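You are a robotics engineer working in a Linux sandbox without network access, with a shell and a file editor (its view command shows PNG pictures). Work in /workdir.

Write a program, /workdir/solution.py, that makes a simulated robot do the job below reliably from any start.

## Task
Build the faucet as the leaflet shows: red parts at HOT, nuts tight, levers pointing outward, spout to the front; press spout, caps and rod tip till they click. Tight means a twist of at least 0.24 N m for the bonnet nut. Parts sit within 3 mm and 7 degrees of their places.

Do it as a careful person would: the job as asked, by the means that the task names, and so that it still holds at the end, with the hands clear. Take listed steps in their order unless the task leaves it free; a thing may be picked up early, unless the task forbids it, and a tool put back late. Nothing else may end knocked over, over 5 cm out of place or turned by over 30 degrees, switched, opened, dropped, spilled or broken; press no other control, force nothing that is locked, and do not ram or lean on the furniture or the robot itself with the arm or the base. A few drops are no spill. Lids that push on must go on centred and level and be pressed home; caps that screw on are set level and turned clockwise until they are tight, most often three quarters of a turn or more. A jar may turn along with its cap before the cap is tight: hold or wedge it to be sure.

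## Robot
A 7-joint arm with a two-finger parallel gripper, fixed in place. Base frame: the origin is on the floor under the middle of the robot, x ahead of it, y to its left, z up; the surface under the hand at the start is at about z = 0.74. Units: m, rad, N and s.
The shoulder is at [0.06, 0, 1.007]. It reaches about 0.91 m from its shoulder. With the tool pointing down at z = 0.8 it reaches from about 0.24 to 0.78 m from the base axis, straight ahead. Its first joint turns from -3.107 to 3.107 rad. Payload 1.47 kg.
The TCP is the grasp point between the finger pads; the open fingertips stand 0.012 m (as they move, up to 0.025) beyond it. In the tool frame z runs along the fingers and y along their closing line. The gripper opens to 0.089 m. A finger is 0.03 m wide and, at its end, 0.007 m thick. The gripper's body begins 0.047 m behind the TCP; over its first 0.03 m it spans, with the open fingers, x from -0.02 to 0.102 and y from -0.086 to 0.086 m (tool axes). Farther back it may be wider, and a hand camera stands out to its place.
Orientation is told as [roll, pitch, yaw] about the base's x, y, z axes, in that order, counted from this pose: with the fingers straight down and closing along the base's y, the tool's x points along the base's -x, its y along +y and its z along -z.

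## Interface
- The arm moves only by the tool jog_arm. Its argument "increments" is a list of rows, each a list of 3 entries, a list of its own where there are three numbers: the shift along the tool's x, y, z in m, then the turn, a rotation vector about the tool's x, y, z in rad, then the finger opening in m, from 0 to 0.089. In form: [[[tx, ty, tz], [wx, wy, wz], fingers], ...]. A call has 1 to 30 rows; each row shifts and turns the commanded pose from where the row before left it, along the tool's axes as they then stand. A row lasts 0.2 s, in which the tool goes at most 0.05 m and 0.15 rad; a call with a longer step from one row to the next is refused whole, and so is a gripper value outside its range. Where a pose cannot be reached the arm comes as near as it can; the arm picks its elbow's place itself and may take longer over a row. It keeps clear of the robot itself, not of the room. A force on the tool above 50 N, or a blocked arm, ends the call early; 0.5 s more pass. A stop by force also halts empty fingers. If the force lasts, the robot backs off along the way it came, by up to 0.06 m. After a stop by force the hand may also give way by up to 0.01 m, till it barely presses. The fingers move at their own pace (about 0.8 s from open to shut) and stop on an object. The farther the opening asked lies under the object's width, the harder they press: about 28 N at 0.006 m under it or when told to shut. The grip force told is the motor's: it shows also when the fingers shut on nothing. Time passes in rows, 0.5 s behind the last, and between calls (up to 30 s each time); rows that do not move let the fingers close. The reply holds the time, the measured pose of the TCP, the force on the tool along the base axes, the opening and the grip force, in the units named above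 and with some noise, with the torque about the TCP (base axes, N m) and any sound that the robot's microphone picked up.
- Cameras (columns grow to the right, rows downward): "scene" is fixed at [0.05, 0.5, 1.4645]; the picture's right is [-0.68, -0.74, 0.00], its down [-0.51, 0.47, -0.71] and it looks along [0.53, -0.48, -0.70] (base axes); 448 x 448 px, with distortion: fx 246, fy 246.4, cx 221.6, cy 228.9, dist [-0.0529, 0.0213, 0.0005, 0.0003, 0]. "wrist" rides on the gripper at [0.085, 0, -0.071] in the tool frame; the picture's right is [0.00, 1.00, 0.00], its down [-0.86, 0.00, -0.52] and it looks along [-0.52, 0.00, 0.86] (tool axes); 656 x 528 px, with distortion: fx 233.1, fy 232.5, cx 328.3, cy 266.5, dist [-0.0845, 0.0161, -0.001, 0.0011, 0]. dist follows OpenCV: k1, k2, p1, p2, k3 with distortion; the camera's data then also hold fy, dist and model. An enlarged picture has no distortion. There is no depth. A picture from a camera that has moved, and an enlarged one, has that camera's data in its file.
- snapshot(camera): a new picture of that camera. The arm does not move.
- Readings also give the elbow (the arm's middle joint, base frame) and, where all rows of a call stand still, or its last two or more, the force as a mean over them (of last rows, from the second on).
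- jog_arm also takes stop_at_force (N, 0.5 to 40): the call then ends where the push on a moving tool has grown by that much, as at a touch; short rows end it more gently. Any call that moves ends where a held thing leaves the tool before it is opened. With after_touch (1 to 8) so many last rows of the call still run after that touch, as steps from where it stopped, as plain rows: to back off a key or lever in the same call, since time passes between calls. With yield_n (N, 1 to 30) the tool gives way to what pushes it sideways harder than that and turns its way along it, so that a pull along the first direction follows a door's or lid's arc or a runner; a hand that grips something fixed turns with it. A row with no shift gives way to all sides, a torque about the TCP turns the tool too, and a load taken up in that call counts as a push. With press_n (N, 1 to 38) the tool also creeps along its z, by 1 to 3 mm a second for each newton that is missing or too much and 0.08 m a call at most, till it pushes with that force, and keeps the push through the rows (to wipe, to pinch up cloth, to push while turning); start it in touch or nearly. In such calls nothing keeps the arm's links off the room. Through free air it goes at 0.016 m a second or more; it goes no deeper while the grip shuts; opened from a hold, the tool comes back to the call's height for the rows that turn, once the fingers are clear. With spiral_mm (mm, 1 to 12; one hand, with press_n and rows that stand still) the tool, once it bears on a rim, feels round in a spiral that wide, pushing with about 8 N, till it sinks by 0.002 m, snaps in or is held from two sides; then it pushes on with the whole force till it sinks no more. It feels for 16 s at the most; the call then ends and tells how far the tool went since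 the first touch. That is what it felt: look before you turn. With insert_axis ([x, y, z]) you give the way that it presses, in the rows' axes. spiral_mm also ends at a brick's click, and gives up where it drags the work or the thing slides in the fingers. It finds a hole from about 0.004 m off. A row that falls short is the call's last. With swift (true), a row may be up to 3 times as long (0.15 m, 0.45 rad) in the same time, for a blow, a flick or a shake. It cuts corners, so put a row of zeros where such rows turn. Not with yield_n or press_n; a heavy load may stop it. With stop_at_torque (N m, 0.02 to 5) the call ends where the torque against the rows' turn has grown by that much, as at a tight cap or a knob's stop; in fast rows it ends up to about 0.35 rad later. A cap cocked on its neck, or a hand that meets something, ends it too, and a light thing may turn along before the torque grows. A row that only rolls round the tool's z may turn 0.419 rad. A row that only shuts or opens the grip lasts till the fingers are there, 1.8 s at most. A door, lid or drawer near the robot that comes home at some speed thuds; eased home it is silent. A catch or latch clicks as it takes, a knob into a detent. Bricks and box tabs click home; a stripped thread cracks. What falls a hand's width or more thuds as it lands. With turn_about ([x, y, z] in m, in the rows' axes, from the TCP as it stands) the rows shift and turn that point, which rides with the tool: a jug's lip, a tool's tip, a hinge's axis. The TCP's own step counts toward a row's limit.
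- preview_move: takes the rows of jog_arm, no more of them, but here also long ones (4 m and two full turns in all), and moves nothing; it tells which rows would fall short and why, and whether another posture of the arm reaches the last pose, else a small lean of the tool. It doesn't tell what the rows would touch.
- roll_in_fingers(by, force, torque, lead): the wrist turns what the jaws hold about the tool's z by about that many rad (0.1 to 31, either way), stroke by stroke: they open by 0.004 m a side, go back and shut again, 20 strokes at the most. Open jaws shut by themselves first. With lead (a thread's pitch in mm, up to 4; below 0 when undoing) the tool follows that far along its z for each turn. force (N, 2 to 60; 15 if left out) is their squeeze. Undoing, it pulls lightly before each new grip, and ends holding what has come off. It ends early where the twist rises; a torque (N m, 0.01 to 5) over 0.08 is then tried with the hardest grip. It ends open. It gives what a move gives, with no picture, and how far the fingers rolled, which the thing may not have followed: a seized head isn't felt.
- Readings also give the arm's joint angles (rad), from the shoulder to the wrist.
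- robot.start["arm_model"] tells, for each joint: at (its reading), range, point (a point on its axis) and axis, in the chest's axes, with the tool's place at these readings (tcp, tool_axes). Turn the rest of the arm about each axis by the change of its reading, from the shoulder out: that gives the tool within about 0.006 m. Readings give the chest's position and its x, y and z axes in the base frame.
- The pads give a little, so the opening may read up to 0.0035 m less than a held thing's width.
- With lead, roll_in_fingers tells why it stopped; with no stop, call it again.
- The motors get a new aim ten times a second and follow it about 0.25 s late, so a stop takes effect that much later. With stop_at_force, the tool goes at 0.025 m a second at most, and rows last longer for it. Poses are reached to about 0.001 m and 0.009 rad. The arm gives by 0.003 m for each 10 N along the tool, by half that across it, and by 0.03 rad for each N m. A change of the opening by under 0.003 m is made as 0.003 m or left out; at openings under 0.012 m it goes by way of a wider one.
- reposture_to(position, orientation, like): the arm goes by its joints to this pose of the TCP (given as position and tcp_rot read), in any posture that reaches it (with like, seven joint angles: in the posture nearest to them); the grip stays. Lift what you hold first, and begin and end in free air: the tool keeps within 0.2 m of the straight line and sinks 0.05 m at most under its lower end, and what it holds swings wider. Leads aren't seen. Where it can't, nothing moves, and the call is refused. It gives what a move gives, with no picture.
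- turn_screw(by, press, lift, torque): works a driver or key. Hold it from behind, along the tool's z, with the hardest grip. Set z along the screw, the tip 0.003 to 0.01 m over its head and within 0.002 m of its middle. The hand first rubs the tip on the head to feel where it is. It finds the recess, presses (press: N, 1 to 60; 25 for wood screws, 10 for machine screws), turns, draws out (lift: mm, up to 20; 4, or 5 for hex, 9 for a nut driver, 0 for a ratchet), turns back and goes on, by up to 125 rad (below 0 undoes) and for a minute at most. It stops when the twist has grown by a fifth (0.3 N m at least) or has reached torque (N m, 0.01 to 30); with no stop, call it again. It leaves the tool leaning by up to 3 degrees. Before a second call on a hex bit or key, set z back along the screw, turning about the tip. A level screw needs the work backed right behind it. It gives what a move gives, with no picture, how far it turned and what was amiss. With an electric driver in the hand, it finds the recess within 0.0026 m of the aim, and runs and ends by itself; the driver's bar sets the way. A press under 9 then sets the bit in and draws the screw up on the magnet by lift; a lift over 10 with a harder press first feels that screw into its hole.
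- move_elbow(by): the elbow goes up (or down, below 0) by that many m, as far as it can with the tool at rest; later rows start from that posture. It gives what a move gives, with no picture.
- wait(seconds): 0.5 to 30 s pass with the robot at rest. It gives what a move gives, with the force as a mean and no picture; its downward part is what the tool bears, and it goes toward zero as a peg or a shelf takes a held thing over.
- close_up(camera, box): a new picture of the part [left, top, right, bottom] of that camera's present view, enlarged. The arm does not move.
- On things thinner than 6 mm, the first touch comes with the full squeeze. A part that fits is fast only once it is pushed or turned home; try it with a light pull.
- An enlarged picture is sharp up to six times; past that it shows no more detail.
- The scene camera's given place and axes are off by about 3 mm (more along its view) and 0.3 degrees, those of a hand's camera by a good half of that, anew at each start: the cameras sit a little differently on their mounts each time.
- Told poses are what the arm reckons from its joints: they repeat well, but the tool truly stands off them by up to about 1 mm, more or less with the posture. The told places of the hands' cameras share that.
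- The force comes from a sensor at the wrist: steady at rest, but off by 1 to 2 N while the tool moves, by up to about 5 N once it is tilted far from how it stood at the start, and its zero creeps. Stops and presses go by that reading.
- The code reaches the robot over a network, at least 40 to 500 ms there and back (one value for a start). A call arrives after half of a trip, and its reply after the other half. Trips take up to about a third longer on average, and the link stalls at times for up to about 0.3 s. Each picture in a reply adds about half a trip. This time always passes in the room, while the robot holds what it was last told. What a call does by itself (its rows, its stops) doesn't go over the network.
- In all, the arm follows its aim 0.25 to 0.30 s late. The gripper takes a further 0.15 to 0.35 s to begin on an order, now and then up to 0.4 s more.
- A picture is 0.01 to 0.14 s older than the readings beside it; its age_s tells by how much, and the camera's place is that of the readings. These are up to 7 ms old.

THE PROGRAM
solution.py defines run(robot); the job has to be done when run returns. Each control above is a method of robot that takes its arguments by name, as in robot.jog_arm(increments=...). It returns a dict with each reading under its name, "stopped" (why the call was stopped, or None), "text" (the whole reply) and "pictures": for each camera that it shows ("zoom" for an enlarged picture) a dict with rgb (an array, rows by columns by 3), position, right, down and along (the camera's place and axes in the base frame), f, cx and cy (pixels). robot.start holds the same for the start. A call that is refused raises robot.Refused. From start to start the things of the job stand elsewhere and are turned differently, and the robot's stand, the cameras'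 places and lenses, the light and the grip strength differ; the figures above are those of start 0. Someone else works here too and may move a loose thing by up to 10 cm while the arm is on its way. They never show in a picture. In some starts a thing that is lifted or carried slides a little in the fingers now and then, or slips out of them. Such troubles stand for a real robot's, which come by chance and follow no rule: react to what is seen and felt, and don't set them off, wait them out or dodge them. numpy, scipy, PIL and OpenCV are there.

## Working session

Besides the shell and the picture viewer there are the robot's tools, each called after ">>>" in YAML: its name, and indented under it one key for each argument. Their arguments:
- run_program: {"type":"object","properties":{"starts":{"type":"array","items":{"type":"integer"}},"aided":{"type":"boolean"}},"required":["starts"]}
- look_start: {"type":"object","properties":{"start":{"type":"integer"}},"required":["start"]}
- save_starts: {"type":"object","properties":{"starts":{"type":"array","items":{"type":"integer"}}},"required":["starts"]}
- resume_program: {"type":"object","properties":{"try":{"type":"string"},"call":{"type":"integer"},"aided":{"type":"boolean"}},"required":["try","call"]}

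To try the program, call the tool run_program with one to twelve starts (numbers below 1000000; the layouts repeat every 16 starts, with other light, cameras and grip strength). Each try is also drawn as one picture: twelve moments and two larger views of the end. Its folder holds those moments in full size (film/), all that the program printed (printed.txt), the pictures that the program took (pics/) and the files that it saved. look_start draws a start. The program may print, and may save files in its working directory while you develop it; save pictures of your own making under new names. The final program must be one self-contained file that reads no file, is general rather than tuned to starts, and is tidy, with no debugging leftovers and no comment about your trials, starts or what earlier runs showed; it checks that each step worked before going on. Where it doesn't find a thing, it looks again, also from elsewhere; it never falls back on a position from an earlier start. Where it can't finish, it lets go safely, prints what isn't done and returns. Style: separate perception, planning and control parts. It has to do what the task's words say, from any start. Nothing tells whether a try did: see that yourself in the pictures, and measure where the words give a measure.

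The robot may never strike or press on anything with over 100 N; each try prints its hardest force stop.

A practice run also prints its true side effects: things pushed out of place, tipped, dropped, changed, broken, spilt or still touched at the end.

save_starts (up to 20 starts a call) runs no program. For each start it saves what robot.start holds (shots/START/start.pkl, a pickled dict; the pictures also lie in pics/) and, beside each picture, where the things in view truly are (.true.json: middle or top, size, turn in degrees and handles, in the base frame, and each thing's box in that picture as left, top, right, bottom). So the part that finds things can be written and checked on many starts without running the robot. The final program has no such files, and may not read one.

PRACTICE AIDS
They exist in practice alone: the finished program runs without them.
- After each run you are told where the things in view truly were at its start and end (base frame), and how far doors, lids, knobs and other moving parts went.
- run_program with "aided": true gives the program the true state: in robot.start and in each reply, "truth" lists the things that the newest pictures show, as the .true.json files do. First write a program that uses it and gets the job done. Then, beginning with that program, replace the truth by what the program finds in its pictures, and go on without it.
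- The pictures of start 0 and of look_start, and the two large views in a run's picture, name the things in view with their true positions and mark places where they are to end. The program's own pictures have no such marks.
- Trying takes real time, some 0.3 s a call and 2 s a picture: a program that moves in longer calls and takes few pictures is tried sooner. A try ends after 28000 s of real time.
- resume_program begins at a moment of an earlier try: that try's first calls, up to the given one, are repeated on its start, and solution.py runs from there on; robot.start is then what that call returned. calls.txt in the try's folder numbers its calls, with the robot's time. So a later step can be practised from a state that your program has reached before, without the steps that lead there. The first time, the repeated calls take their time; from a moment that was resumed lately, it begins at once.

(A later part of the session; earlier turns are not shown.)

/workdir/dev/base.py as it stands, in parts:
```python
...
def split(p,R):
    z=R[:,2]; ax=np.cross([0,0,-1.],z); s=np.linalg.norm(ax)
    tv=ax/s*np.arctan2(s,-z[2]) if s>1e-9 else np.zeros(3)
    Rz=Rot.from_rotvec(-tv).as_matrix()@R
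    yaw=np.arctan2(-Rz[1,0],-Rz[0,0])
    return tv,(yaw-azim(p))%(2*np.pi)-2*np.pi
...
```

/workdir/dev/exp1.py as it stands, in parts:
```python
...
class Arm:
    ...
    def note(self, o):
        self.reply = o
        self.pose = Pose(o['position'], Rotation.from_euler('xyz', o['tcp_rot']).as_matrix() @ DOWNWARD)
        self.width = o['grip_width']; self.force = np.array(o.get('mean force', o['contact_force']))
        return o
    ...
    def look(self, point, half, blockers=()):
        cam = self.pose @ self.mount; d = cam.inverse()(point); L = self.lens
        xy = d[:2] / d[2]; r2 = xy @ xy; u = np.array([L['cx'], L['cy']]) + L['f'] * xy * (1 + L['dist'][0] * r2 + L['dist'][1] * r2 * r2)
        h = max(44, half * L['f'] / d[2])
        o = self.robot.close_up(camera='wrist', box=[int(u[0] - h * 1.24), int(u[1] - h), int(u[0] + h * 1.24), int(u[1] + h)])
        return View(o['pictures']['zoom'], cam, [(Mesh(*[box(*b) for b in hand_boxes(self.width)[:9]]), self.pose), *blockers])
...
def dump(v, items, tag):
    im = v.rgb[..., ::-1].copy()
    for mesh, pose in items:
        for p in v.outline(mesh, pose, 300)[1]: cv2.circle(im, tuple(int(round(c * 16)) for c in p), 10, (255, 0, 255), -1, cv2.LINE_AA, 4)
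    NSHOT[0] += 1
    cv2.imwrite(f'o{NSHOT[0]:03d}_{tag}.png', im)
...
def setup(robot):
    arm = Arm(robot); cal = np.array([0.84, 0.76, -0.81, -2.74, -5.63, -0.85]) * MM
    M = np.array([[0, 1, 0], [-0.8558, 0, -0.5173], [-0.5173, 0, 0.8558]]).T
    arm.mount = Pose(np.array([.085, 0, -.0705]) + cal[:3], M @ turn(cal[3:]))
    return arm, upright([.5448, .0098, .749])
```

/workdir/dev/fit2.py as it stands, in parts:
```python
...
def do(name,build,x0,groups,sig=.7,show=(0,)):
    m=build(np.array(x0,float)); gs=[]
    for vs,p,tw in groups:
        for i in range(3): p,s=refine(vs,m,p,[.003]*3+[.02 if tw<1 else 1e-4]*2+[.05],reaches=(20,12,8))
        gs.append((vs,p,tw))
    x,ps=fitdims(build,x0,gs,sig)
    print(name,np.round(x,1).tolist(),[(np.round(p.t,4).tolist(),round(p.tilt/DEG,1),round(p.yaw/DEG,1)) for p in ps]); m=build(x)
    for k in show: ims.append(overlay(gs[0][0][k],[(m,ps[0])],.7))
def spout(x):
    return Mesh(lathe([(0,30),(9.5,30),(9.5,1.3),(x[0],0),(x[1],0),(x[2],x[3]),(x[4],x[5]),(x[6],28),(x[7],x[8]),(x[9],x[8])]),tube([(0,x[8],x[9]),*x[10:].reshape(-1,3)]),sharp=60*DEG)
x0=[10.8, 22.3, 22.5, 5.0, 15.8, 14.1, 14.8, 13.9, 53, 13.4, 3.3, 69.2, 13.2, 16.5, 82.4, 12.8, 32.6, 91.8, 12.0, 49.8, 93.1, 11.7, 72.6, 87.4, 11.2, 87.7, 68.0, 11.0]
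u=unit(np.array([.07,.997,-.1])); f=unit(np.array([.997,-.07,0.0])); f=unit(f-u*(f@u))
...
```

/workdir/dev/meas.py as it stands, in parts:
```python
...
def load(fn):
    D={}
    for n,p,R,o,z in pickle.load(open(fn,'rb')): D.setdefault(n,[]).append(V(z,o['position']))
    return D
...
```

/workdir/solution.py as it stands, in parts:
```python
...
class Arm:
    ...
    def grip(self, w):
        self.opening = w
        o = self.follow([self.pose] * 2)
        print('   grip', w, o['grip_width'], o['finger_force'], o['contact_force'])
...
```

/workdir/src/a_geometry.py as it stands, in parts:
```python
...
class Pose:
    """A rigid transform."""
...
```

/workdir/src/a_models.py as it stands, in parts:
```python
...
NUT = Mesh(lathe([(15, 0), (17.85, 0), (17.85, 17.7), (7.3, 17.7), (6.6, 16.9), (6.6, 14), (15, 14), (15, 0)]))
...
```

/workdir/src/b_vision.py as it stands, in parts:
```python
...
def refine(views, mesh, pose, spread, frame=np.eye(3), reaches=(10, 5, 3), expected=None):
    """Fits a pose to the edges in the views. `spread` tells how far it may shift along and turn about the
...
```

```bash
cd /workdir && cat src/b_vision.py dev/exp1.py dev/mk.sh dev/lib.py
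```

```text
# ======================================================================================================
# Perception: pictures and model fitting
# ======================================================================================================

class View:
    """An undistorted picture with the pose of its camera and the meshes that may block the sight."""

    def __init__(self, picture, camera, blockers=()):
        self.rgb, self.camera, self.blockers = picture["rgb"], camera, list(blockers)
        self.f, self.centre = picture["f"], np.array([picture["cx"], picture["cy"]])
        self.size = np.array(self.rgb.shape[1::-1])
        tone = cv2.GaussianBlur(np.sqrt(self.rgb.astype(np.float32) / 255 + 0.02), (0, 0), 1.0)
        self.gradients = [cv2.Sobel(tone, -1, *order, ksize=3) / 8 for order in ((1, 0), (0, 1))]
        grain = np.percentile(np.linalg.norm(self.gradients[0], axis=-1), 25)
        self.faint = 0.003 + 2 * min(grain, 0.002)

    def project(self, points):
        local = (points - self.camera.t) @ self.camera.R
        return self.centre + self.f * local[..., :2] / np.maximum(local[..., 2:], 1e-3)

    def on_level(self, pixels, height):
        """Where the rays through the pixels meet a level plane."""
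        flat = (np.asarray(pixels, float) - self.centre) / self.f
        rays = np.concatenate([flat, np.ones_like(flat[..., :1])], -1) @ self.camera.R.T
        return self.camera.t + rays * (height - self.camera.t[2]) / np.minimum(rays[..., 2:], -1e-3)

    def pixel_size(self, point):
        return (point - self.camera.t) @ self.camera.axis / self.f

    def shows(self, points, margin=3):
        pixels = self.project(points)
        return ((pixels > margin) & (pixels < self.size - 1 - margin)).all(-1)

    def unblocked(self, points):
        free = self.shows(points)
        for mesh, pose in self.blockers:
            back = pose.inverse()
            free[free] = ~mesh.hides(back(self.camera.t), back(points[free]))
        return free

    def outline(self, mesh, pose, count):
        """The visible outline: its points in the mesh's frame, their pixels and the normals in the picture."""
        points, directions = mesh.outline(pose.inverse()(self.camera.t), count)
        free = self.unblocked(pose(points))
        points, directions = points[free], directions[free]
        pixels = self.project(pose(points))
        along = unit(self.project(pose(points + 0.1 * MM * directions)) - pixels)
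        return points, pixels, along[:, ::-1] * [-1, 1]

    def edge_strength(self, pixels, normals):
        """How strongly the picture shows an edge across the normals, at pixels of shape (points, samples, 2)."""
        along = normals[:, None, ::-1] * [1, -1]
        gx, gy = (sum(cv2.remap(g, (pixels + k * along).astype(np.float32), None, cv2.INTER_LINEAR)
                      for k in (-2, 0, 2)) / 3 for g in self.gradients)
        nx, ny = normals.T[:, :, None, None]
        return np.maximum(np.linalg.norm(gx * nx + gy * ny, axis=-1) - np.linalg.norm(gy * nx - gx * ny, axis=-1), 0)

    def edges_near(self, pixels, normals, reach):
        """Offsets along the normals, and weights, of the three clearest edges within reach of each pixel."""
        offsets = np.arange(-reach - 1, reach + 1.5)
        g = self.edge_strength(pixels[:, None] + offsets[:, None] * normals[:, None], normals)
        before, here, after = g[:, :-2], g[:, 1:-1], g[:, 2:]
        peaks = here * ((here >= before) & (here > after) & (here > self.faint / 2))
        exact = offsets[1:-1] + np.clip((before - after) / 2 / np.minimum(before - 2 * here + after, -1e-9), -1, 1)
        best = np.argsort(-peaks, axis=1)[:, :3]
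        peaks = np.take_along_axis(peaks, best, 1)
        return np.take_along_axis(exact, best, 1), peaks / (peaks + self.faint)


@dataclass
class Trace:
    """Outline points of a model paired with the edges found beside them in one view."""
    view: View
    points: np.ndarray
    pixels: np.ndarray
    normals: np.ndarray
    offsets: np.ndarray
    weights: np.ndarray

    def misses(self, pixels, tolerance):
        """Distance in pixels from each point to its likeliest edge, and the weight that pair deserves."""
        gaps = ((pixels - self.pixels) * self.normals).sum(-1)[:, None] - self.offsets
        weights = self.weights * np.exp(-0.5 * (gaps / tolerance) ** 2)
        rows, best = np.arange(len(gaps)), weights.argmax(1)
        return gaps[rows, best], weights[rows, best]


def trace(view, mesh, pose, reach, count=500):
    points, pixels, normals = view.outline(mesh, pose, count)
    if len(points) < 10:
        return None
    return Trace(view, points, pixels, normals, *view.edges_near(pixels, normals, reach))


def refine(views, mesh, pose, spread, frame=np.eye(3), reaches=(10, 5, 3), expected=None):
    """Fits a pose to the edges in the views. `spread` tells how far it may shift along and turn about the
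    axes of `frame` from the expected pose. Returns the pose and the share of the outline that was found."""
    expected = expected or pose
    pivot, prior = mesh.centre, np.diag(1 / np.maximum(spread, 1e-7) ** 2)
    traces = []
    for reach in reaches:
        traces = [t for t in (trace(view, mesh, pose, reach) for view in views) if t]
        for tolerance in np.geomspace(reach * 0.7, max(reach * 0.25, 0.8), 5):
            off = np.r_[(pose(pivot) - expected(pivot)) @ frame, turn_vector(pose.R @ expected.R.T) @ frame]
            normal, pull = prior.copy(), prior @ off
            for t in traces:
                world, camera = pose(t.points), t.view.camera
                pixels = t.view.project(world)
                gaps, weights = t.misses(pixels, tolerance)
                slant = ((pixels - t.view.centre) * t.normals).sum(-1)
                push = np.c_[t.view.f * t.normals, -slant] @ camera.R.T / ((world - camera.t) @ camera.axis)[:, None]
                jacobian = np.c_[push @ frame, np.cross(world - pose(pivot), push) @ frame]
                weights = weights * 0.25 / tolerance ** 2
                normal += jacobian.T @ (jacobian * weights[:, None])
                pull += jacobian.T @ (gaps * weights)
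            step = -np.linalg.solve(normal, pull)
            pose = pose.turned(frame @ step[3:], pose(pivot)).shifted(frame @ step[:3])
    found = [t.misses(t.view.project(pose(t.points)), 1.5)[1] for t in traces]
    return pose, float(np.concatenate(found).mean()) if found else 0.0

SHOULDER = np.array([0.06, 0, 1.007])
DOWNWARD = np.diag([-1.0, 1, -1])
def azimuth(p): return np.arctan2(p[1], p[0] - SHOULDER[0])
def hand_at(t, yaw): return Pose(t, turn(Z * yaw) @ DOWNWARD)
def lean_and_roll(hand):
    lean = swing(-Z, hand.axis); level = turn(-lean) @ hand.R
    return lean, wrap(np.arctan2(level[1, 0], level[0, 0]) - azimuth(hand.t))
class Arm:
    def __init__(self, robot):
        self.robot, self.opening = robot, WIDEST
        self.note(robot.start if 'position' in robot.start else robot.wait(seconds=0.5))
        self.lens = (robot.start['pictures'].get('wrist') or robot.snapshot(camera='wrist')['pictures']['wrist'])
        self.mount = self.pose.inverse() @ Pose(self.lens['position'], Rotation.from_matrix(np.c_[self.lens['right'], self.lens['down'], self.lens['along']]).as_matrix())
    def note(self, o):
        self.reply = o
        self.pose = Pose(o['position'], Rotation.from_euler('xyz', o['tcp_rot']).as_matrix() @ DOWNWARD)
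        self.width = o['grip_width']; self.force = np.array(o.get('mean force', o['contact_force']))
        return o
    def follow(self, poses, **k):
        rows = [[(a.R.T @ (b.t - a.t)).tolist(), turn_vector(a.R.T @ b.R).tolist(), float(self.opening)] for a, b in zip([self.pose] + poses, poses)]
        for i in range(0, len(rows), 30):
            o = self.note(self.robot.jog_arm(increments=rows[i:i + 30], **k))
            if o['stopped']: print('   stopped:', o['stopped']); break
        return o
    def move(self, goal, step=0.045, **k):
        a = self.pose; (l0, r0), (l1, r1) = lean_and_roll(a), lean_and_roll(goal)
        j = -self.reply['joint angles'][6]; r0 = j + wrap(r0 - j)
        if abs(wrap(r1 - r0)) < 0.1: r1 = r0 + wrap(r1 - r0)
        n = int(max(np.linalg.norm(goal.t - a.t) / step, (abs(r1 - r0) + np.linalg.norm(l1 - l0) + 1.3 * abs(azimuth(goal.t) - azimuth(a.t))) / 0.13)) + 1
        ps = []
        for u in np.arange(1, n + 1) / n:
            t = a.t + u * (goal.t - a.t)
            ps.append(Pose(t, turn(l0 + u * (l1 - l0)) @ hand_at(t, azimuth(t) + np.pi + r0 + u * (r1 - r0)).R))
        return self.follow(ps, **k)
    def travel(self, goal, z=0.93):
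        z = max(z, goal.t[2])
        if self.pose.t[2] < z - 0.005: self.move(self.pose.shifted(Z * (z - self.pose.t[2])))
        self.move(goal.shifted(Z * (z - goal.t[2])))
        if z > goal.t[2]: self.move(goal)
    def settle(self, goal, point=np.zeros(3), tol=0.3 * MM):
        for i in range(6):
            e = goal(point) - self.pose(point)
            if np.linalg.norm(e[:2]) < tol and abs(e[2]) < 0.6 * MM and np.linalg.norm(turn_vector(goal.R @ self.pose.R.T)) < 0.008: break
            self.move(goal)
        print('   settle', i, np.round((goal(point) - self.pose(point)) / MM, 2))
    def grip(self, w):
        self.opening = w
        o = self.follow([self.pose] * 2)
        print('   grip', w, o['grip_width'], o['finger_force'], o['contact_force'])
    def look(self, point, half, blockers=()):
        cam = self.pose @ self.mount; d = cam.inverse()(point); L = self.lens
        xy = d[:2] / d[2]; r2 = xy @ xy; u = np.array([L['cx'], L['cy']]) + L['f'] * xy * (1 + L['dist'][0] * r2 + L['dist'][1] * r2 * r2)
        h = max(44, half * L['f'] / d[2])
        o = self.robot.close_up(camera='wrist', box=[int(u[0] - h * 1.24), int(u[1] - h), int(u[0] + h * 1.24), int(u[1] + h)])
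        return View(o['pictures']['zoom'], cam, [(Mesh(*[box(*b) for b in hand_boxes(self.width)[:9]]), self.pose), *blockers])
    def say(self, tag=''):
        o = self.reply
        print('  ', tag, 't', o['time'], 'F', o['contact_force'], o.get('mean force', ''), 'T', o['torque'], 'w', o['grip_width'], o['finger_force'], [l for l in o['text'].split('\n') if l.split(':')[0] not in ('time','position','tcp_rot','contact_force','mean force','torque','grip_width','finger_force','joint angles','elbow','chest position','chest axes',"joints allow a turn about the tool's z of")])
NSHOT = [0]
def dump(v, items, tag):
    im = v.rgb[..., ::-1].copy()
    for mesh, pose in items:
        for p in v.outline(mesh, pose, 300)[1]: cv2.circle(im, tuple(int(round(c * 16)) for c in p), 10, (255, 0, 255), -1, cv2.LINE_AA, 4)
    NSHOT[0] += 1
    cv2.imwrite(f'o{NSHOT[0]:03d}_{tag}.png', im)
def viewpose(arm, P, yaw, theta, dist):
    h = hand_at([0, 0, 0], yaw)
    return h.shifted(P - dist * h.R @ [-np.sin(theta), 0, np.cos(theta)] - h.R @ arm.mount.t)
def pick(arm, mesh, pose, yaw, width, tips, round_=True):
    c = pose(mesh.centre)
    arm.opening = min(WIDEST, width + 0.03)
    vs = []
    for y in (yaw + (0.9 if wrap(yaw - azimuth(c) - np.pi) < 0 else -0.9), yaw):
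        arm.travel(viewpose(arm, c, y, 0.6, 0.2 + mesh.radius * .6)); vs.append(arm.look(c, mesh.radius + 0.01))
    pose, s = refine(vs, mesh, pose, [.003, .003, .001, .03, .03, 1e-5 if round_ else .05], reaches=(20, 12, 6, 3))
    print('  seen', np.round(pose.t, 4), round(pose.tilt / DEG, 1), round(pose.yaw / DEG, 1), round(s, 2))
    if not round_: yaw = pose.yaw + np.round((yaw - pose.yaw) / (np.pi / 2)) * np.pi / 2
    hand = hand_at(np.zeros(3), yaw)
    if pose.tilt > 1.5 * DEG: hand = hand.turned(swing(Z, pose.axis))
    hand = hand.shifted(pose([0, 0, tips + fingertips(width)]))
    arm.opening = width + 0.016
    arm.move(hand.shifted(Z * 0.06)); arm.move(hand.shifted(Z * 0.02)); arm.settle(hand.shifted(Z * 0.02), tol=.5 * MM); arm.move(hand, 0.004, stop_at_force=5); arm.say('down')
    arm.grip(max(0, width - 0.008))
    held = arm.pose.inverse() @ pose
    arm.move(arm.pose.shifted(Z * 0.03), 0.01); arm.say('lift')
    return held
def inhand(arm, mesh, held, round_, tag):
    p = arm.pose @ held; v = arm.look(p(mesh.centre), mesh.radius)
    q, s = refine([v], mesh, p, [.002, .001, .001, .005, .03, 1e-5 if round_ else .03], arm.pose.R, reaches=(14, 8, 4, 3))
    dump(v, [(mesh, q)], tag); h = arm.pose.inverse() @ q
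    print('  inhand', np.round(held.t / MM, 1), np.round(h.t / MM, 1), np.round(turn_vector(h.R @ held.R.T) / DEG, 1), round(s, 2))
    return h
def over(arm, mesh, held, seat, yaw, entry, round_, tag, target=None):
    """hover so that the part's bottom is just above entry height"""
    def goal(held, seat):
        if not round_: return seat @ held.inverse()
        h = hand_at([0, 0, 0], yaw); h = h.turned(swing((h @ held).axis, Z))
        return h.shifted(seat.t - h(held.t))
    seat = seat.shifted(Z * entry)
    arm.travel(goal(held, seat.shifted(Z * 0.025)), 0.95)
    held = inhand(arm, mesh, held, round_, tag)
    if target:
        m, p, c = target
        v = arm.look(p([0, 0, c]), 0.03, [(mesh, arm.pose @ held)])
        q, s = refine([v], m, p, [.002, .002, .0001, 1e-4, 1e-4, 1e-4], reaches=(14, 8, 4, 3)); dump(v, [(m, q)], tag + '_target')
        print('  target', np.round((q.t - p.t) / MM, 2), round(s, 2)); seat = seat.shifted((q.t - p.t) * [1, 1, 0])
    arm.move(goal(held, seat.shifted(Z * 0.003))); arm.settle(goal(held, seat.shifted(Z * 0.003)), held.t)
    return held
def sink(arm, held, deck, depth, force=8, chunk=0.004):
    z0 = arm.pose.t[2]
    while z0 - arm.pose.t[2] < depth:
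        o = arm.move(arm.pose.shifted(-Z * chunk), 0.001, stop_at_force=force)
        arm.say(f'z {deck.inverse()(arm.pose(held.t)).round(4) * 1000}')
        if o['stopped'] or o['contact_force'][2] > force: break
def release(arm, width):
    arm.grip(width + 0.012); arm.move(arm.pose.shifted(Z * 0.06), 0.02)
def setup(robot):
    arm = Arm(robot); cal = np.array([0.84, 0.76, -0.81, -2.74, -5.63, -0.85]) * MM
    M = np.array([[0, 1, 0], [-0.8558, 0, -0.5173], [-0.5173, 0, 0.8558]]).T
    arm.mount = Pose(np.array([.085, 0, -.0705]) + cal[:3], M @ turn(cal[3:]))
    return arm, upright([.5448, .0098, .749])
cd /workdir; cat src/a_geometry.py src/a_models.py src/b_vision.py dev/exp1.py > solution.py; cat >> solution.py
import glob,pickle,json,sys,os,time
for _f in sorted(glob.glob('/workdir/src/[a-y]*.py')): exec(compile(open(_f).read(),_f,'exec'))
_M=np.array([[0,1,0],[-0.8558,0,-0.5173],[-0.5173,0,0.8558]]).T
def mkview(z,cal=np.zeros(6)):
    C=Rotation.from_matrix(np.array([z['right'],z['down'],z['along']]).T).as_matrix()
    return View(z,Pose(np.array(z['position'])+C@_M.T@cal[:3],C@turn(cal[3:])))
def loadviews(fn,cal=np.zeros(6)):
    D={}
    for n,p,R,o,z in pickle.load(open(fn,'rb')): D.setdefault(n,[]).append(mkview(z,cal))
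    return D
def pngpic(fn):
    z=json.load(open(fn[:-4]+'.json')); z['rgb']=cv2.imread(fn)[...,::-1].copy(); return z
def overlay(v,items,s=1.0,gamma=0.75):
    im=(255*(v.rgb[...,::-1]/255.)**gamma).astype(np.uint8).copy()
    im=cv2.resize(im,None,fx=s,fy=s,interpolation=cv2.INTER_AREA)
    for mesh,pose in items:
        _,px,_=v.outline(mesh,pose,400)
        for p in px: cv2.circle(im,tuple(int(round(c*16)) for c in (p+.5)*s-.5),12,(255,0,255),-1,cv2.LINE_AA,4)
    return im
def sheet(ims,cols,fn='/tmp/a.png'):
    h=max(i.shape[0] for i in ims); w=max(i.shape[1] for i in ims)
    W=np.zeros((h*((len(ims)+cols-1)//cols),w*cols,3),np.uint8)
    for k,i in enumerate(ims): W[k//cols*h:k//cols*h+i.shape[0],k%cols*w:k%cols*w+i.shape[1]]=i
    cv2.imwrite(fn,W)
```

View /workdir/start0/pics/000_scene.png

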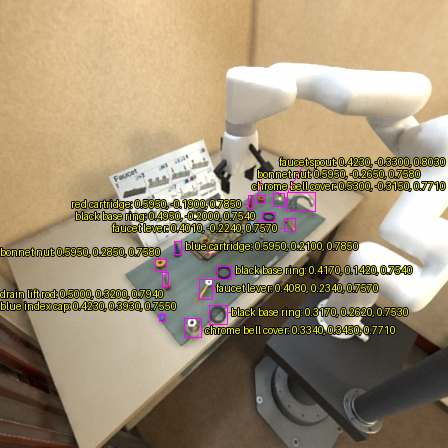

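View /workdir/start0/pics/000_wrist.png

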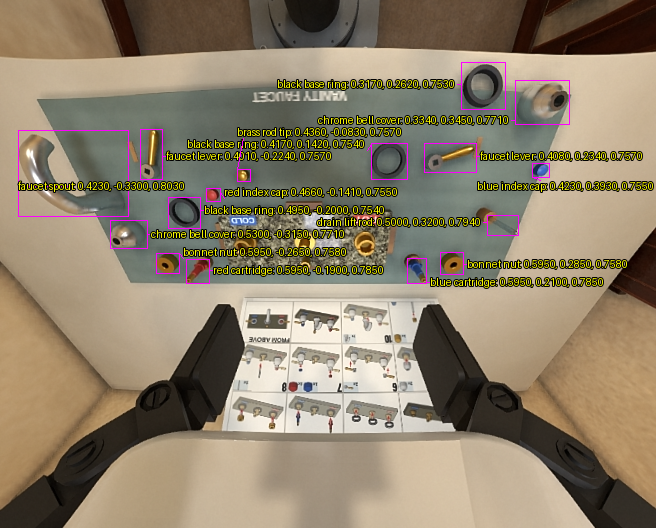

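```bash
cd /workdir && tail -n 40 solution.py; echo ----; tail -n 30 runs/007_start0/calls.txt; echo; tail -n 40 runs/008_start0/printed.txt | cut -c1-260; ls runs/007_start0 runs/008_start0; ls shots/0 shots/0/pics
```

```text
    held = inhand(arm, mesh, held, round_, tag)
    if target:
        m, p, c = target
        v = arm.look(p([0, 0, c]), 0.03, [(mesh, arm.pose @ held)])
        q, s = refine([v], m, p, [.002, .002, .0001, 1e-4, 1e-4, 1e-4], reaches=(14, 8, 4, 3)); dump(v, [(m, q)], tag + '_target')
        print('  target', np.round((q.t - p.t) / MM, 2), round(s, 2)); seat = seat.shifted((q.t - p.t) * [1, 1, 0])
    arm.move(goal(held, seat.shifted(Z * 0.003))); arm.settle(goal(held, seat.shifted(Z * 0.003)), held.t)
    return held
def sink(arm, held, deck, depth, force=8, chunk=0.004):
    z0 = arm.pose.t[2]
    while z0 - arm.pose.t[2] < depth:
        o = arm.move(arm.pose.shifted(-Z * chunk), 0.001, stop_at_force=force)
        arm.say(f'z {deck.inverse()(arm.pose(held.t)).round(4) * 1000}')
        if o['stopped'] or o['contact_force'][2] > force: break
def release(arm, width):
    arm.grip(width + 0.012); arm.move(arm.pose.shifted(Z * 0.06), 0.02)
def setup(robot):
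    arm = Arm(robot); cal = np.array([0.84, 0.76, -0.81, -2.74, -5.63, -0.85]) * MM
    M = np.array([[0, 1, 0], [-0.8558, 0, -0.5173], [-0.5173, 0, 0.8558]]).T
    arm.mount = Pose(np.array([.085, 0, -.0705]) + cal[:3], M @ turn(cal[3:]))
    return arm, upright([.5448, .0098, .749])
def run(robot):
    arm, deck = setup(robot)
    arm.opening=0.0275
    print(arm.reply['text'])
    z0=arm.pose.t[2]
    def rep(tag):
        o=arm.reply; print(tag,'dz',round((arm.pose.t[2]-z0)*1000,1),'j7',o['joint angles'][6],'F',o['contact_force'],'T',o['torque'],o['grip_width'],o['stopped'],[l for l in o['text'].split('\n')][13:])
    arm.note(robot.jog_arm(increments=[[[0,0,0],[0,0,0],arm.opening]]*4,press_n=5)); rep('press')
    tot=0
    for i in range(40):
        if arm.reply['joint angles'][6]>1.7:
            arm.grip(0.046); arm.note(robot.jog_arm(increments=[[[0,0,0],[0,0,-0.393],arm.opening]]*8)); arm.grip(0.0275); rep('regrip')
        o=arm.note(robot.jog_arm(increments=[[[0,0,0],[0,0,0.1],arm.opening]]*5+[[[0,0,0],[0,0,0],arm.opening]],press_n=5,stop_at_torque=0.3)); tot+=.5; rep(tot)
        if o['stopped'] or abs(o['torque'][2])>0.3: break
    for i in range(6):
        o=arm.note(robot.jog_arm(increments=[[[0,0,0],[0,0,0.02],arm.opening]]*2)); rep('more')
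        if abs(o['torque'][2])>0.4: break
    arm.look(deck([0,.1016,.05]), .04)
    print(o['text'])
----
74 91.4 s jog_arm
75 92.2 s jog_arm
76 93.0 s jog_arm
77 93.7 s jog_arm
78 95.3 s jog_arm
79 97.4 s jog_arm
80 98.8 s jog_arm
81 100.2 s jog_arm
82 101.8 s jog_arm
83 102.8 s jog_arm
84 102.8 s close_up
85 103.0 s close_up
86 103.9 s jog_arm
87 104.7 s jog_arm
88 105.5 s jog_arm
89 106.2 s jog_arm
90 107.0 s jog_arm
91 107.8 s jog_arm
92 108.6 s jog_arm
93 110.5 s jog_arm
94 112.5 s jog_arm
95 114.5 s jog_arm
96 116.5 s jog_arm
97 118.5 s jog_arm
98 120.5 s jog_arm
99 122.4 s jog_arm
100 124.4 s jog_arm
101 126.4 s jog_arm
102 128.3 s jog_arm
103 128.3 s close_up

regrip dz -12.2 j7 -0.934 F [0.6, 0.0, -0.3] T [-0.02, -0.07, -0.02] 0.036 None []
12.0 dz -12.3 j7 -0.459 F [-2.7, -0.6, 4.2] T [0.06, 0.0, 0.0] 0.036 None []
12.5 dz -12.2 j7 0.017 F [-3.5, 1.0, 5.1] T [0.0, -0.05, 0.02] 0.036 None []
13.0 dz -12.5 j7 0.487 F [-3.0, 1.3, 6.0] T [-0.02, 0.06, 0.01] 0.036 None []
13.5 dz -12.6 j7 0.956 F [-1.3, 2.1, 3.6] T [0.01, 0.03, 0.02] 0.036 None []
14.0 dz -12.6 j7 1.421 F [-1.2, 2.4, 4.9] T [-0.03, 0.13, 0.02] 0.036 None []
14.5 dz -12.8 j7 1.874 F [1.9, 2.2, 3.4] T [0.05, 0.14, 0.01] 0.036 None []
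   grip 0.046 0.046 0.1 [0.0, -0.5, -0.5]
   grip 0.0275 0.0355 27.8 [-0.4, -0.4, -0.1]
regrip dz -15.3 j7 -1.045 F [-0.4, -0.4, -0.1] T [0.06, -0.08, 0.0] 0.0355 None []
15.0 dz -15.4 j7 -0.572 F [-3.4, -1.4, 7.2] T [0.02, 0.02, 0.03] 0.0355 None []
15.5 dz -15.4 j7 -0.101 F [-4.2, -0.7, 7.2] T [0.0, -0.01, 0.02] 0.0355 None []
16.0 dz -15.5 j7 0.372 F [-1.7, 1.0, 4.1] T [0.04, 0.0, 0.02] 0.0355 None []
16.5 dz -15.7 j7 0.841 F [-0.8, 1.4, 3.8] T [-0.03, 0.02, -0.01] 0.0355 None []
17.0 dz -15.7 j7 1.307 F [-0.9, 1.8, 5.7] T [0.1, 0.05, 0.01] 0.0355 None []
17.5 dz -15.7 j7 1.77 F [0.2, 1.5, 5.2] T [0.01, 0.08, 0.03] 0.0355 None []
   grip 0.046 0.046 0.0 [-0.5, -0.4, -0.2]
   grip 0.0275 0.0355 22.5 [-0.5, -0.9, 6.8]
regrip dz -15.7 j7 -1.155 F [-0.5, -0.9, 6.8] T [0.08, 0.03, -0.01] 0.0355 None []
18.0 dz -15.8 j7 -0.681 F [-0.5, -1.0, 4.8] T [0.06, 0.05, 0.03] 0.0355 None []
18.5 dz -15.6 j7 -0.208 F [-0.7, -0.2, 5.1] T [0.06, -0.01, 0.02] 0.0355 None []
19.0 dz -15.5 j7 0.169 F [0.8, -0.1, 1.9] T [0.11, 0.05, -0.16] 0.0355 stopped in row 6: the torque grew by the amount asked; the commanded pose is now the measured one []
more dz -15.5 j7 0.199 F [1.2, -0.3, 0.5] T [0.06, 0.01, 0.19] 0.0355 None []
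more dz -15.6 j7 0.237 F [-0.1, -0.1, 0.0] T [0.11, -0.01, 0.22] 0.0355 None []
more dz -15.6 j7 0.276 F [-0.1, -0.5, -0.3] T [-0.01, -0.06, 0.21] 0.0355 None []
more dz -15.5 j7 0.311 F [0.0, -0.5, -0.2] T [0.04, -0.02, 0.2] 0.0355 None []
more dz -15.4 j7 0.353 F [0.0, -0.6, 0.0] T [0.1, -0.01, 0.14] 0.0352 None []
more dz -15.4 j7 0.393 F [0.1, -0.4, -0.1] T [0.08, -0.01, 0.11] 0.0352 None []
time: 242.2
position: [0.544, 0.1118, 0.8038]
tcp_rot: [0.0, 0.0, 2.878]
contact_force: [0.1, -0.4, -0.1]
torque: [0.08, -0.01, 0.11]
grip_width: 0.0352
finger_force: 25.5
joint angles: [0.485, 0.34, -0.264, 2.128, 0.138, 0.688, 0.393]
elbow: [0.1949, 0.056, 1.2659]
joints allow a turn about the tool's z of: [3.316, -4.189]
chest position: [-0.0, -0.0, 1.0071]
chest axes: [[1.0, 0.0, 0.0], [0.0, 1.0, 0.0], [0.0, 0.0, 1.0]]
runs/007_start0:
calls.txt
film
film.png
o001_ring.png
o002_ring_target.png
o003_cart.png
o004_cart_target.png
o005_nut.png
o006_nut_target.png
pics
printed.txt
solution.py

runs/008_start0:
calls.txt
film
film.png
pics
printed.txt
solution.py
shots/0:
pics
start.pkl

shots/0/pics:
000_scene.json
000_scene.png
000_scene.true.json
000_wrist.json
000_wrist.png
000_wrist.true.json
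```

```bash
cd /workdir && python3 - <<'E'
import json
d=json.load(open('shots/0/pics/000_wrist.true.json')) if __import__('os').path.exists('shots/0/pics/000_wrist.true.json') else None
print(type(d))
for t in (d if isinstance(d,list) else d.get('things',d)): print(t)
E
cat runs/007_start0/printed.txt | cut -c1-200 | head -80
```

```text
<class 'dict'>
{'name': 'red cartridge', 'centre': [0.595, -0.19, 0.785], 'size': [0.026, 0.018, 0.073], 'yaw': -90.0, 'tilt': 0, 'foot_top_z': [0.749, 0.822], 'box': [186, 259, 209, 283]}
{'name': 'chrome bell cover', 'centre': [0.53, -0.315, 0.771], 'size': [0.045, 0.044, 0.045], 'yaw': -95.0, 'tilt': 0, 'foot_top_z': [0.749, 0.794], 'box': [110, 220, 147, 248]}
{'name': 'faucet lever', 'centre': [0.401, -0.224, 0.757], 'size': [0.074, 0.024, 0.016], 'yaw': 155.0, 'tilt': 2, 'foot_top_z': [0.747, 0.766], 'box': [140, 129, 162, 179]}
{'name': 'blue cartridge', 'centre': [0.595, 0.21, 0.785], 'size': [0.026, 0.018, 0.073], 'yaw': -90.0, 'tilt': 0, 'foot_top_z': [0.749, 0.822], 'box': [407, 258, 426, 283]}
{'name': 'chrome bell cover', 'centre': [0.334, 0.345, 0.771], 'size': [0.045, 0.044, 0.045], 'yaw': 55.0, 'tilt': 0, 'foot_top_z': [0.749, 0.794], 'box': [515, 80, 569, 124]}
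{'name': 'faucet lever', 'centre': [0.408, 0.234, 0.757], 'size': [0.074, 0.024, 0.016], 'yaw': 110.0, 'tilt': 2, 'foot_top_z': [0.747, 0.766], 'box': [424, 143, 476, 172]}
{'name': 'black base ring', 'centre': [0.317, 0.262, 0.753], 'size': [0.051, 0.05, 0.01], 'yaw': -45.0, 'tilt': 20, 'foot_top_z': [0.737, 0.77], 'box': [461, 62, 505, 109]}
{'name': 'black base ring', 'centre': [0.417, 0.142, 0.754], 'size': [0.051, 0.05, 0.01], 'yaw': -137.0, 'tilt': 0, 'foot_top_z': [0.749, 0.759], 'box': [371, 143, 407, 179]}
{'name': 'black base ring', 'centre': [0.495, -0.2, 0.754], 'size': [0.051, 0.05, 0.01], 'yaw': -90.0, 'tilt': 0, 'foot_top_z': [0.749, 0.759], 'box': [168, 197, 200, 228]}
{'name': 'drain lift rod', 'centre': [0.5, 0.32, 0.794], 'size': [0.008, 0.008, 0.09], 'yaw': -90.0, 'tilt': 0, 'foot_top_z': [0.749, 0.839], 'box': [487, 215, 518, 235]}
{'name': 'bonnet nut', 'centre': [0.595, -0.265, 0.758], 'size': [0.036, 0.036, 0.018], 'yaw': -90.0, 'tilt': 0, 'foot_top_z': [0.749, 0.767], 'box': [156, 253, 179, 273]}
{'name': 'red index cap', 'centre': [0.466, -0.141, 0.755], 'size': [0.018, 0.018, 0.013], 'yaw': 157.0, 'tilt': 0, 'foot_top_z': [0.749, 0.762], 'box': [206, 188, 220, 201]}
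{'name': 'bonnet nut', 'centre': [0.595, 0.285, 0.758], 'size': [0.036, 0.036, 0.018], 'yaw': -90.0, 'tilt': 0, 'foot_top_z': [0.749, 0.767], 'box': [440, 252, 463, 274]}
{'name': 'blue index cap', 'centre': [0.423, 0.393, 0.755], 'size': [0.018, 0.018, 0.013], 'yaw': -32.0, 'tilt': 0, 'foot_top_z': [0.749, 0.762], 'box': [532, 163, 549, 177]}
{'name': 'faucet spout', 'centre': [0.423, -0.33, 0.803], 'size': [0.045, 0.126, 0.109], 'yaw': -90.0, 'tilt': 2, 'foot_top_z': [0.746, 0.859], 'box': [18, 130, 128, 216]}
{'name': 'brass rod tip', 'centre': [0.436, -0.083, 0.757], 'size': [0.016, 0.016, 0.016], 'yaw': 25.0, 'tilt': 0, 'foot_top_z': [0.749, 0.765], 'box': [237, 169, 250, 181]}
RING
  seen [0.417  0.1418 0.7492] 0.2 0.0 0.7
   settle 1 [ 0.46 -0.11  0.13]
   down t 15.3 F [0.1, -0.1, 0.1]  T [0.02, 0.01, -0.02] w 0.0668 0.0 []
   grip 0.043 0.0508 27.0 [0.0, -0.2, 0.2]
   lift t 18.8 F [0.1, -0.3, 0.0]  T [0.05, 0.01, -0.01] w 0.0508 26.9 []
  inhand [-0.2  0.2 24.3] [ 0.2  0.1 24.2] [-0.  -0.2 -0. ] 0.78
  target [0.96 0.24 0.13] 0.83
   settle 5 [-0.   -0.55 -0.26]
   z [  1.6 101.7  25.4] t 31.7 F [0.1, -0.3, 0.0]  T [0.05, 0.01, -0.02] w 0.0508 27.6 []
   z [  1.1 102.   20.9] t 33.2 F [0.0, 0.1, 0.0]  T [-0.01, 0.0, -0.01] w 0.0508 27.0 []
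   stopped: stopped in row 5: the force on the tool changed by as much as was asked; the commanded pose now lies on the row's line, as far along as the tool got
   z [  1.2 101.9  20.2] t 35.0 F [-0.2, -0.1, 0.7]  T [0.04, 0.0, -0.01] w 0.0508 27.0 ["stopped in row 5: the force on the tool changed by as much as was asked; the commanded pose now lies on the ro
   grip 0.063 0.0628 0.0 [0.0, 0.0, 0.3]
CART
  seen [ 0.5951 -0.19    0.7492] 0.1 90.1 0.7
   settle 0 [-0.32  0.07  0.38]
   down t 51.3 F [-0.2, -0.3, -0.3]  T [0.04, -0.04, -0.01] w 0.0236 0.0 []
   grip 0 0.0076 27.4 [-0.2, -0.3, -0.2]
   lift t 54.4 F [-0.4, 0.0, -0.5]  T [-0.01, -0.05, -0.02] w 0.0076 27.9 []
  inhand [-0.  -0.8 78.1] [ 0.1 -0.3 77.4] [ 0.1 -0.1 -0.1] 0.62
  target [0.59 0.16 0.  ] 0.69
   settle 5 [-0.55 -0.04  0.05]
   z [  0.8 101.   44.4] t 66.8 F [0.1, -0.1, -0.2]  T [0.02, 0.0, -0.01] w 0.0076 28.0 []
   z [  1.  101.2  40.9] t 68.4 F [0.0, -0.2, -0.1]  T [0.07, 0.01, -0.03] w 0.0076 27.5 []
   z [  0.7 101.2  36.2] t 70.0 F [0.1, 0.2, 0.1]  T [0.07, 0.02, -0.01] w 0.0076 27.6 []
   z [  0.9 101.2  32.7] t 71.6 F [-0.1, 0.0, -0.1]  T [0.05, -0.02, -0.01] w 0.0076 28.0 []
   z [  0.3 101.3  28.4] t 73.2 F [0.5, 0.5, -0.3]  T [0.11, -0.02, -0.01] w 0.0076 28.2 []
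   z [  0.3 101.3  24.7] t 74.8 F [0.2, -0.1, -0.2]  T [0.04, 0.02, -0.01] w 0.0076 27.9 []
   stopped: stopped in row 5: the force on the tool changed by as much as was asked; the commanded pose now lies on the row's line, as far along as the tool got
   z [  0.8 101.4  24.7] t 76.6 F [0.0, 0.0, 0.1]  T [0.02, -0.02, -0.01] w 0.0076 27.5 ["stopped in row 5: the force on the tool changed by as much as was asked; the commanded pose now lies on the ro
   grip 0.0194 0.0196 0.1 [0.0, -0.1, 0.0]
NUT
  seen [0.5963 0.2847 0.7512] 0.5 -0.0 0.65
   settle 2 [-0.    0.05  0.38]
   down t 95.3 F [0.1, -0.4, 0.3]  T [0.06, 0.01, 0.0] w 0.052 0.1 []
   grip 0.027499999999999997 0.036 27.5 [0.0, -0.4, 0.2]
   lift t 98.8 F [-0.1, 0.1, -0.7]  T [-0.01, -0.02, -0.01] w 0.036 27.6 []
  inhand [ 0.  -0.1 27.9] [-0.6  0.2 29.2] [-0.1 -0.2  0. ] 0.68
  target [-0.39 -0.74  0.04] 0.55
   settle 5 [0.82 0.53 1.16]
   z [ -1.  100.4  92.5] t 110.5 F [0.1, -0.5, -0.3]  T [0.08, -0.01, -0.01] w 0.036 27.2 []
   z [ -0.4 100.9  86.2] t 112.5 F [0.1, -0.3, -0.9]  T [0.05, 0.0, -0.01] w 0.036 27.6 []
   z [ -0.6 101.   79.5] t 114.5 F [0.1, -0.2, -0.6]  T [0.03, 0.01, -0.01] w 0.036 27.4 []
   z [ -0.6 100.9  72.7] t 116.5 F [-0.1, -0.4, -0.5]  T [0.07, -0.01, -0.02] w 0.036 27.5 []
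   z [ -0.4 100.9  66.5] t 118.5 F [0.1, -0.2, -0.8]  T [0.05, -0.01, -0.01] w 0.036 27.6 []
   z [ -1.1 100.3  60.2] t 120.5 F [-0.4, -0.3, -0.6]  T [0.06, -0.07, 0.0] w 0.036 27.8 []
   z [ -1.  100.9  54.3] t 122.4 F [0.1, -0.4, -0.5]  T [0.06, 0.01, -0.01] w 0.036 27.5 []
   z [ -1.  100.3  47.7] t 124.4 F [0.0, -0.4, -0.3]  T [0.07, -0.03, -0.01] w 0.036 27.8 []
   z [  0.2 101.5  42.1] t 126.4 F [2.3, 1.5, -0.4]  T [0.08, -0.07, -0.01] w 0.036 27.4 []
   stopped: stopped in row 7: the force on the tool changed by as much as was asked; the commanded pose now lies on the row's line, as far along as the tool got
   z [-1.000e-01  1.015e+02  4.090e+01] t 128.3 F [0.8, 0.3, 0.6]  T [0.09, -0.05, 0.0] w 0.036 27.8 ["stopped in row 7: the force on the tool changed by as much as was asked; the commanded pose now l
```

```bash
cd /workdir && sh dev/mk.sh <<'EOF'
def run(robot):
    arm, deck = setup(robot)
    arm.opening=0.0275
    z0=arm.pose.t[2]
    def rep(tag):
        o=arm.reply; print(tag,'t',o['time'],'dz',round((arm.pose.t[2]-z0)*1000,1),'j7',o['joint angles'][6],'F',o['contact_force'],'T',o['torque'],o['grip_width'],o['finger_force'],o['stopped'],[l for l in o['text'].split('\n') if l.split(':')[0] not in ('time','position','tcp_rot','contact_force','mean force','torque','grip_width','finger_force','joint angles','elbow','chest position','chest axes',"joints allow a turn about the tool's z of")], [k for k in o if k not in ('time','position','tcp_rot','contact_force','mean force','torque','grip_width','finger_force','joint angles','elbow','chest position','chest axes',"joints allow a turn about the tool's z of")])
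    def nut(tag):
        p=deck@Pose([0,.1016,.038]); v=arm.look(p([0,0,.01]),.03)
        q,s=refine([v],NUT,p,[.0001,.0001,.004,1e-4,1e-4,1e-4],reaches=(20,14,8,4,3)); dump(v,[(NUT,q)],tag); print('   nut z',round((q.t[2]-.749)*1000,1),round(s,2))
    rep('start'); nut('a')
    for i in range(6):
        o=arm.note(robot.roll_in_fingers(by=3.14,force=25,torque=0.35,lead=1.5)); rep('roll'); nut('r')
EOF
```

```text
(no output)
```

>>> resume_program:
  try: "007_start0"
  call: 102

```text
start 0: the program ran to its end; ended at 227 s after 14 calls; force stops 0; side effects: none; picture: runs/009_start0/film.png
truly, at the start (base frame, m): red cartridge middle [0.595, -0.19, 0.785], turned -90.0 degrees; chrome bell cover middle [0.53, -0.315, 0.771], turned -95.0 degrees; faucet lever middle [0.401, -0.224, 0.757], turned 155.0 degrees; blue cartridge middle [0.595, 0.21, 0.785], turned -90.0 degrees; chrome bell cover middle [0.334, 0.345, 0.771], turned 55.0 degrees; faucet lever middle [0.408, 0.234, 0.757], turned 110.0 degrees; black base ring middle [0.317, 0.262, 0.753], turned -45.0 degrees; black base ring middle [0.417, 0.142, 0.754], turned -137.0 degrees; black base ring middle [0.495, -0.2, 0.754], turned -90.0 degrees; drain lift rod middle [0.5, 0.32, 0.794], turned -90.0 degrees; bonnet nut middle [0.595, -0.265, 0.758], turned -90.0 degrees; red index cap middle [0.466, -0.141, 0.755], turned 157.0 degrees; bonnet nut middle [0.595, 0.285, 0.758], turned -90.0 degrees; blue index cap middle [0.423, 0.393, 0.755], turned -32.0 degrees; faucet spout middle [0.423, -0.33, 0.803], turned -90.0 degrees; brass rod tip middle [0.436, -0.083, 0.757], turned 25.0 degrees
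truly, at the end (base frame, m): red cartridge middle [0.545, 0.111, 0.809], turned -89.0 degrees; chrome bell cover middle [0.53, -0.315, 0.771], turned -95.0 degrees; faucet lever middle [0.401, -0.224, 0.757], turned 155.0 degrees; blue cartridge middle [0.595, 0.21, 0.785], turned -90.0 degrees; chrome bell cover middle [0.334, 0.345, 0.771], turned 55.0 degrees; faucet lever middle [0.408, 0.234, 0.757], turned 110.0 degrees; black base ring middle [0.317, 0.262, 0.753], turned -45.0 degrees; black base ring middle [0.545, 0.112, 0.774], turned -136.0 degrees; black base ring middle [0.495, -0.2, 0.754], turned -90.0 degrees; drain lift rod middle [0.5, 0.32, 0.794], turned -90.0 degrees; bonnet nut middle [0.595, -0.265, 0.758], turned -90.0 degrees; bonnet nut middle [0.544, 0.112, 0.794], turned -89.0 degrees; blue index cap middle [0.423, 0.393, 0.755], turned -32.0 degrees; faucet spout middle [0.421, -0.331, 0.802], turned -89.0 degrees; faucet deck middle [0.545, 0.01, 0.777], turned -90.0 degrees; faucet parts board middle [0.485, 0.01, 0.756], turned -90.0 degrees
start t 128.3 dz 0.0 j7 -0.044 F [0.8, 0.3, 0.6] T [0.09, -0.05, 0.0] 0.036 27.6 stopped in row 7: the force on the tool changed by as much as was asked; the commanded pose now lies on the row's line, as far along as the tool got ["stopped in row 7: the force on the tool changed by as much as was asked; the commanded pose now lies on the row's line, as far along as the tool got"] ['stopped', 'text', 'stopped in row 7', 'pictures', 'arm_model']
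   nut z 40.9 0.58
roll t 136.7 dz -0.6 j7 2.958 F [0.3, -0.4, -0.2] T [0.06, 0.04, -0.02] 0.054 0.0 None ['fingers rolled: 3.142', 'strokes: 2'] ['stopped', 'text', 'fingers rolled', 'strokes', 'pictures']
   nut z 39.9 0.55
roll t 154.5 dz -1.3 j7 3.054 F [0.1, -0.3, -0.2] T [0.05, 0.01, -0.02] 0.054 0.1 None ['fingers rolled: 3.142', 'strokes: 2'] ['stopped', 'text', 'fingers rolled', 'strokes', 'pictures']
   nut z 38.7 0.53
roll t 172.5 dz -1.9 j7 3.058 F [0.1, -0.3, -0.1] T [0.05, 0.0, -0.02] 0.054 0.0 None ['fingers rolled: 3.142', 'strokes: 2'] ['stopped', 'text', 'fingers rolled', 'strokes', 'pictures']
   nut z 37.9 0.49
roll t 190.5 dz -2.6 j7 3.053 F [-0.5, -0.1, -0.1] T [0.01, -0.08, -0.01] 0.054 0.1 None ['fingers rolled: 3.142', 'strokes: 2'] ['stopped', 'text', 'fingers rolled', 'strokes', 'pictures']
   nut z 37.5 0.52
roll t 209.1 dz -3.3 j7 3.065 F [-0.1, -0.6, -0.1] T [0.11, -0.03, -0.01] 0.054 0.1 None ['fingers rolled: 3.142', 'strokes: 2'] ['stopped', 'text', 'fingers rolled', 'strokes', 'pictures']
   nut z 36.4 0.53
roll t 227.1 dz -3.5 j7 3.067 F [-0.1, -0.4, -0.2] T [0.05, -0.03, -0.01] 0.054 0.0 None ['fingers rolled: 3.142', 'strokes: 2'] ['stopped', 'text', 'fingers rolled', 'strokes', 'pictures']
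   nut z 36.1 0.55
```

```bash
cd /workdir && tail -n 4 runs/009_start0/calls.txt; sed -i 's/for i in range(6):\n        o=arm.note(robot.roll/XX/' solution.py; python3 - <<'E'
s=open('/workdir/solution.py').read()
s=s.replace("""    for i in range(6):
        o=arm.note(robot.roll_in_fingers(by=3.14,force=25,torque=0.35,lead=1.5)); rep('roll'); nut('r')""","""    for i in range(3):
        o=arm.note(robot.roll_in_fingers(by=3.14,force=25,torque=0.35,lead=1.5)); rep('roll'); nut('r')
    arm.opening=0
    arm.note(robot.jog_arm(increments=[[[0,0,0],[0,0,-.3],0.054]]*6)); arm.grip(0); rep('grip')
    for i in range(14):
        arm.note(robot.jog_arm(increments=[[[0,0,0],[0,0,.01],0]]*2)); rep('twist')
        if abs(arm.reply['torque'][2])>0.5: break
""")
open('/workdir/solution.py','w').write(s)
E
```

```text
113 209.1 s roll_in_fingers
114 209.1 s close_up
115 227.1 s roll_in_fingers
116 227.2 s close_up
```

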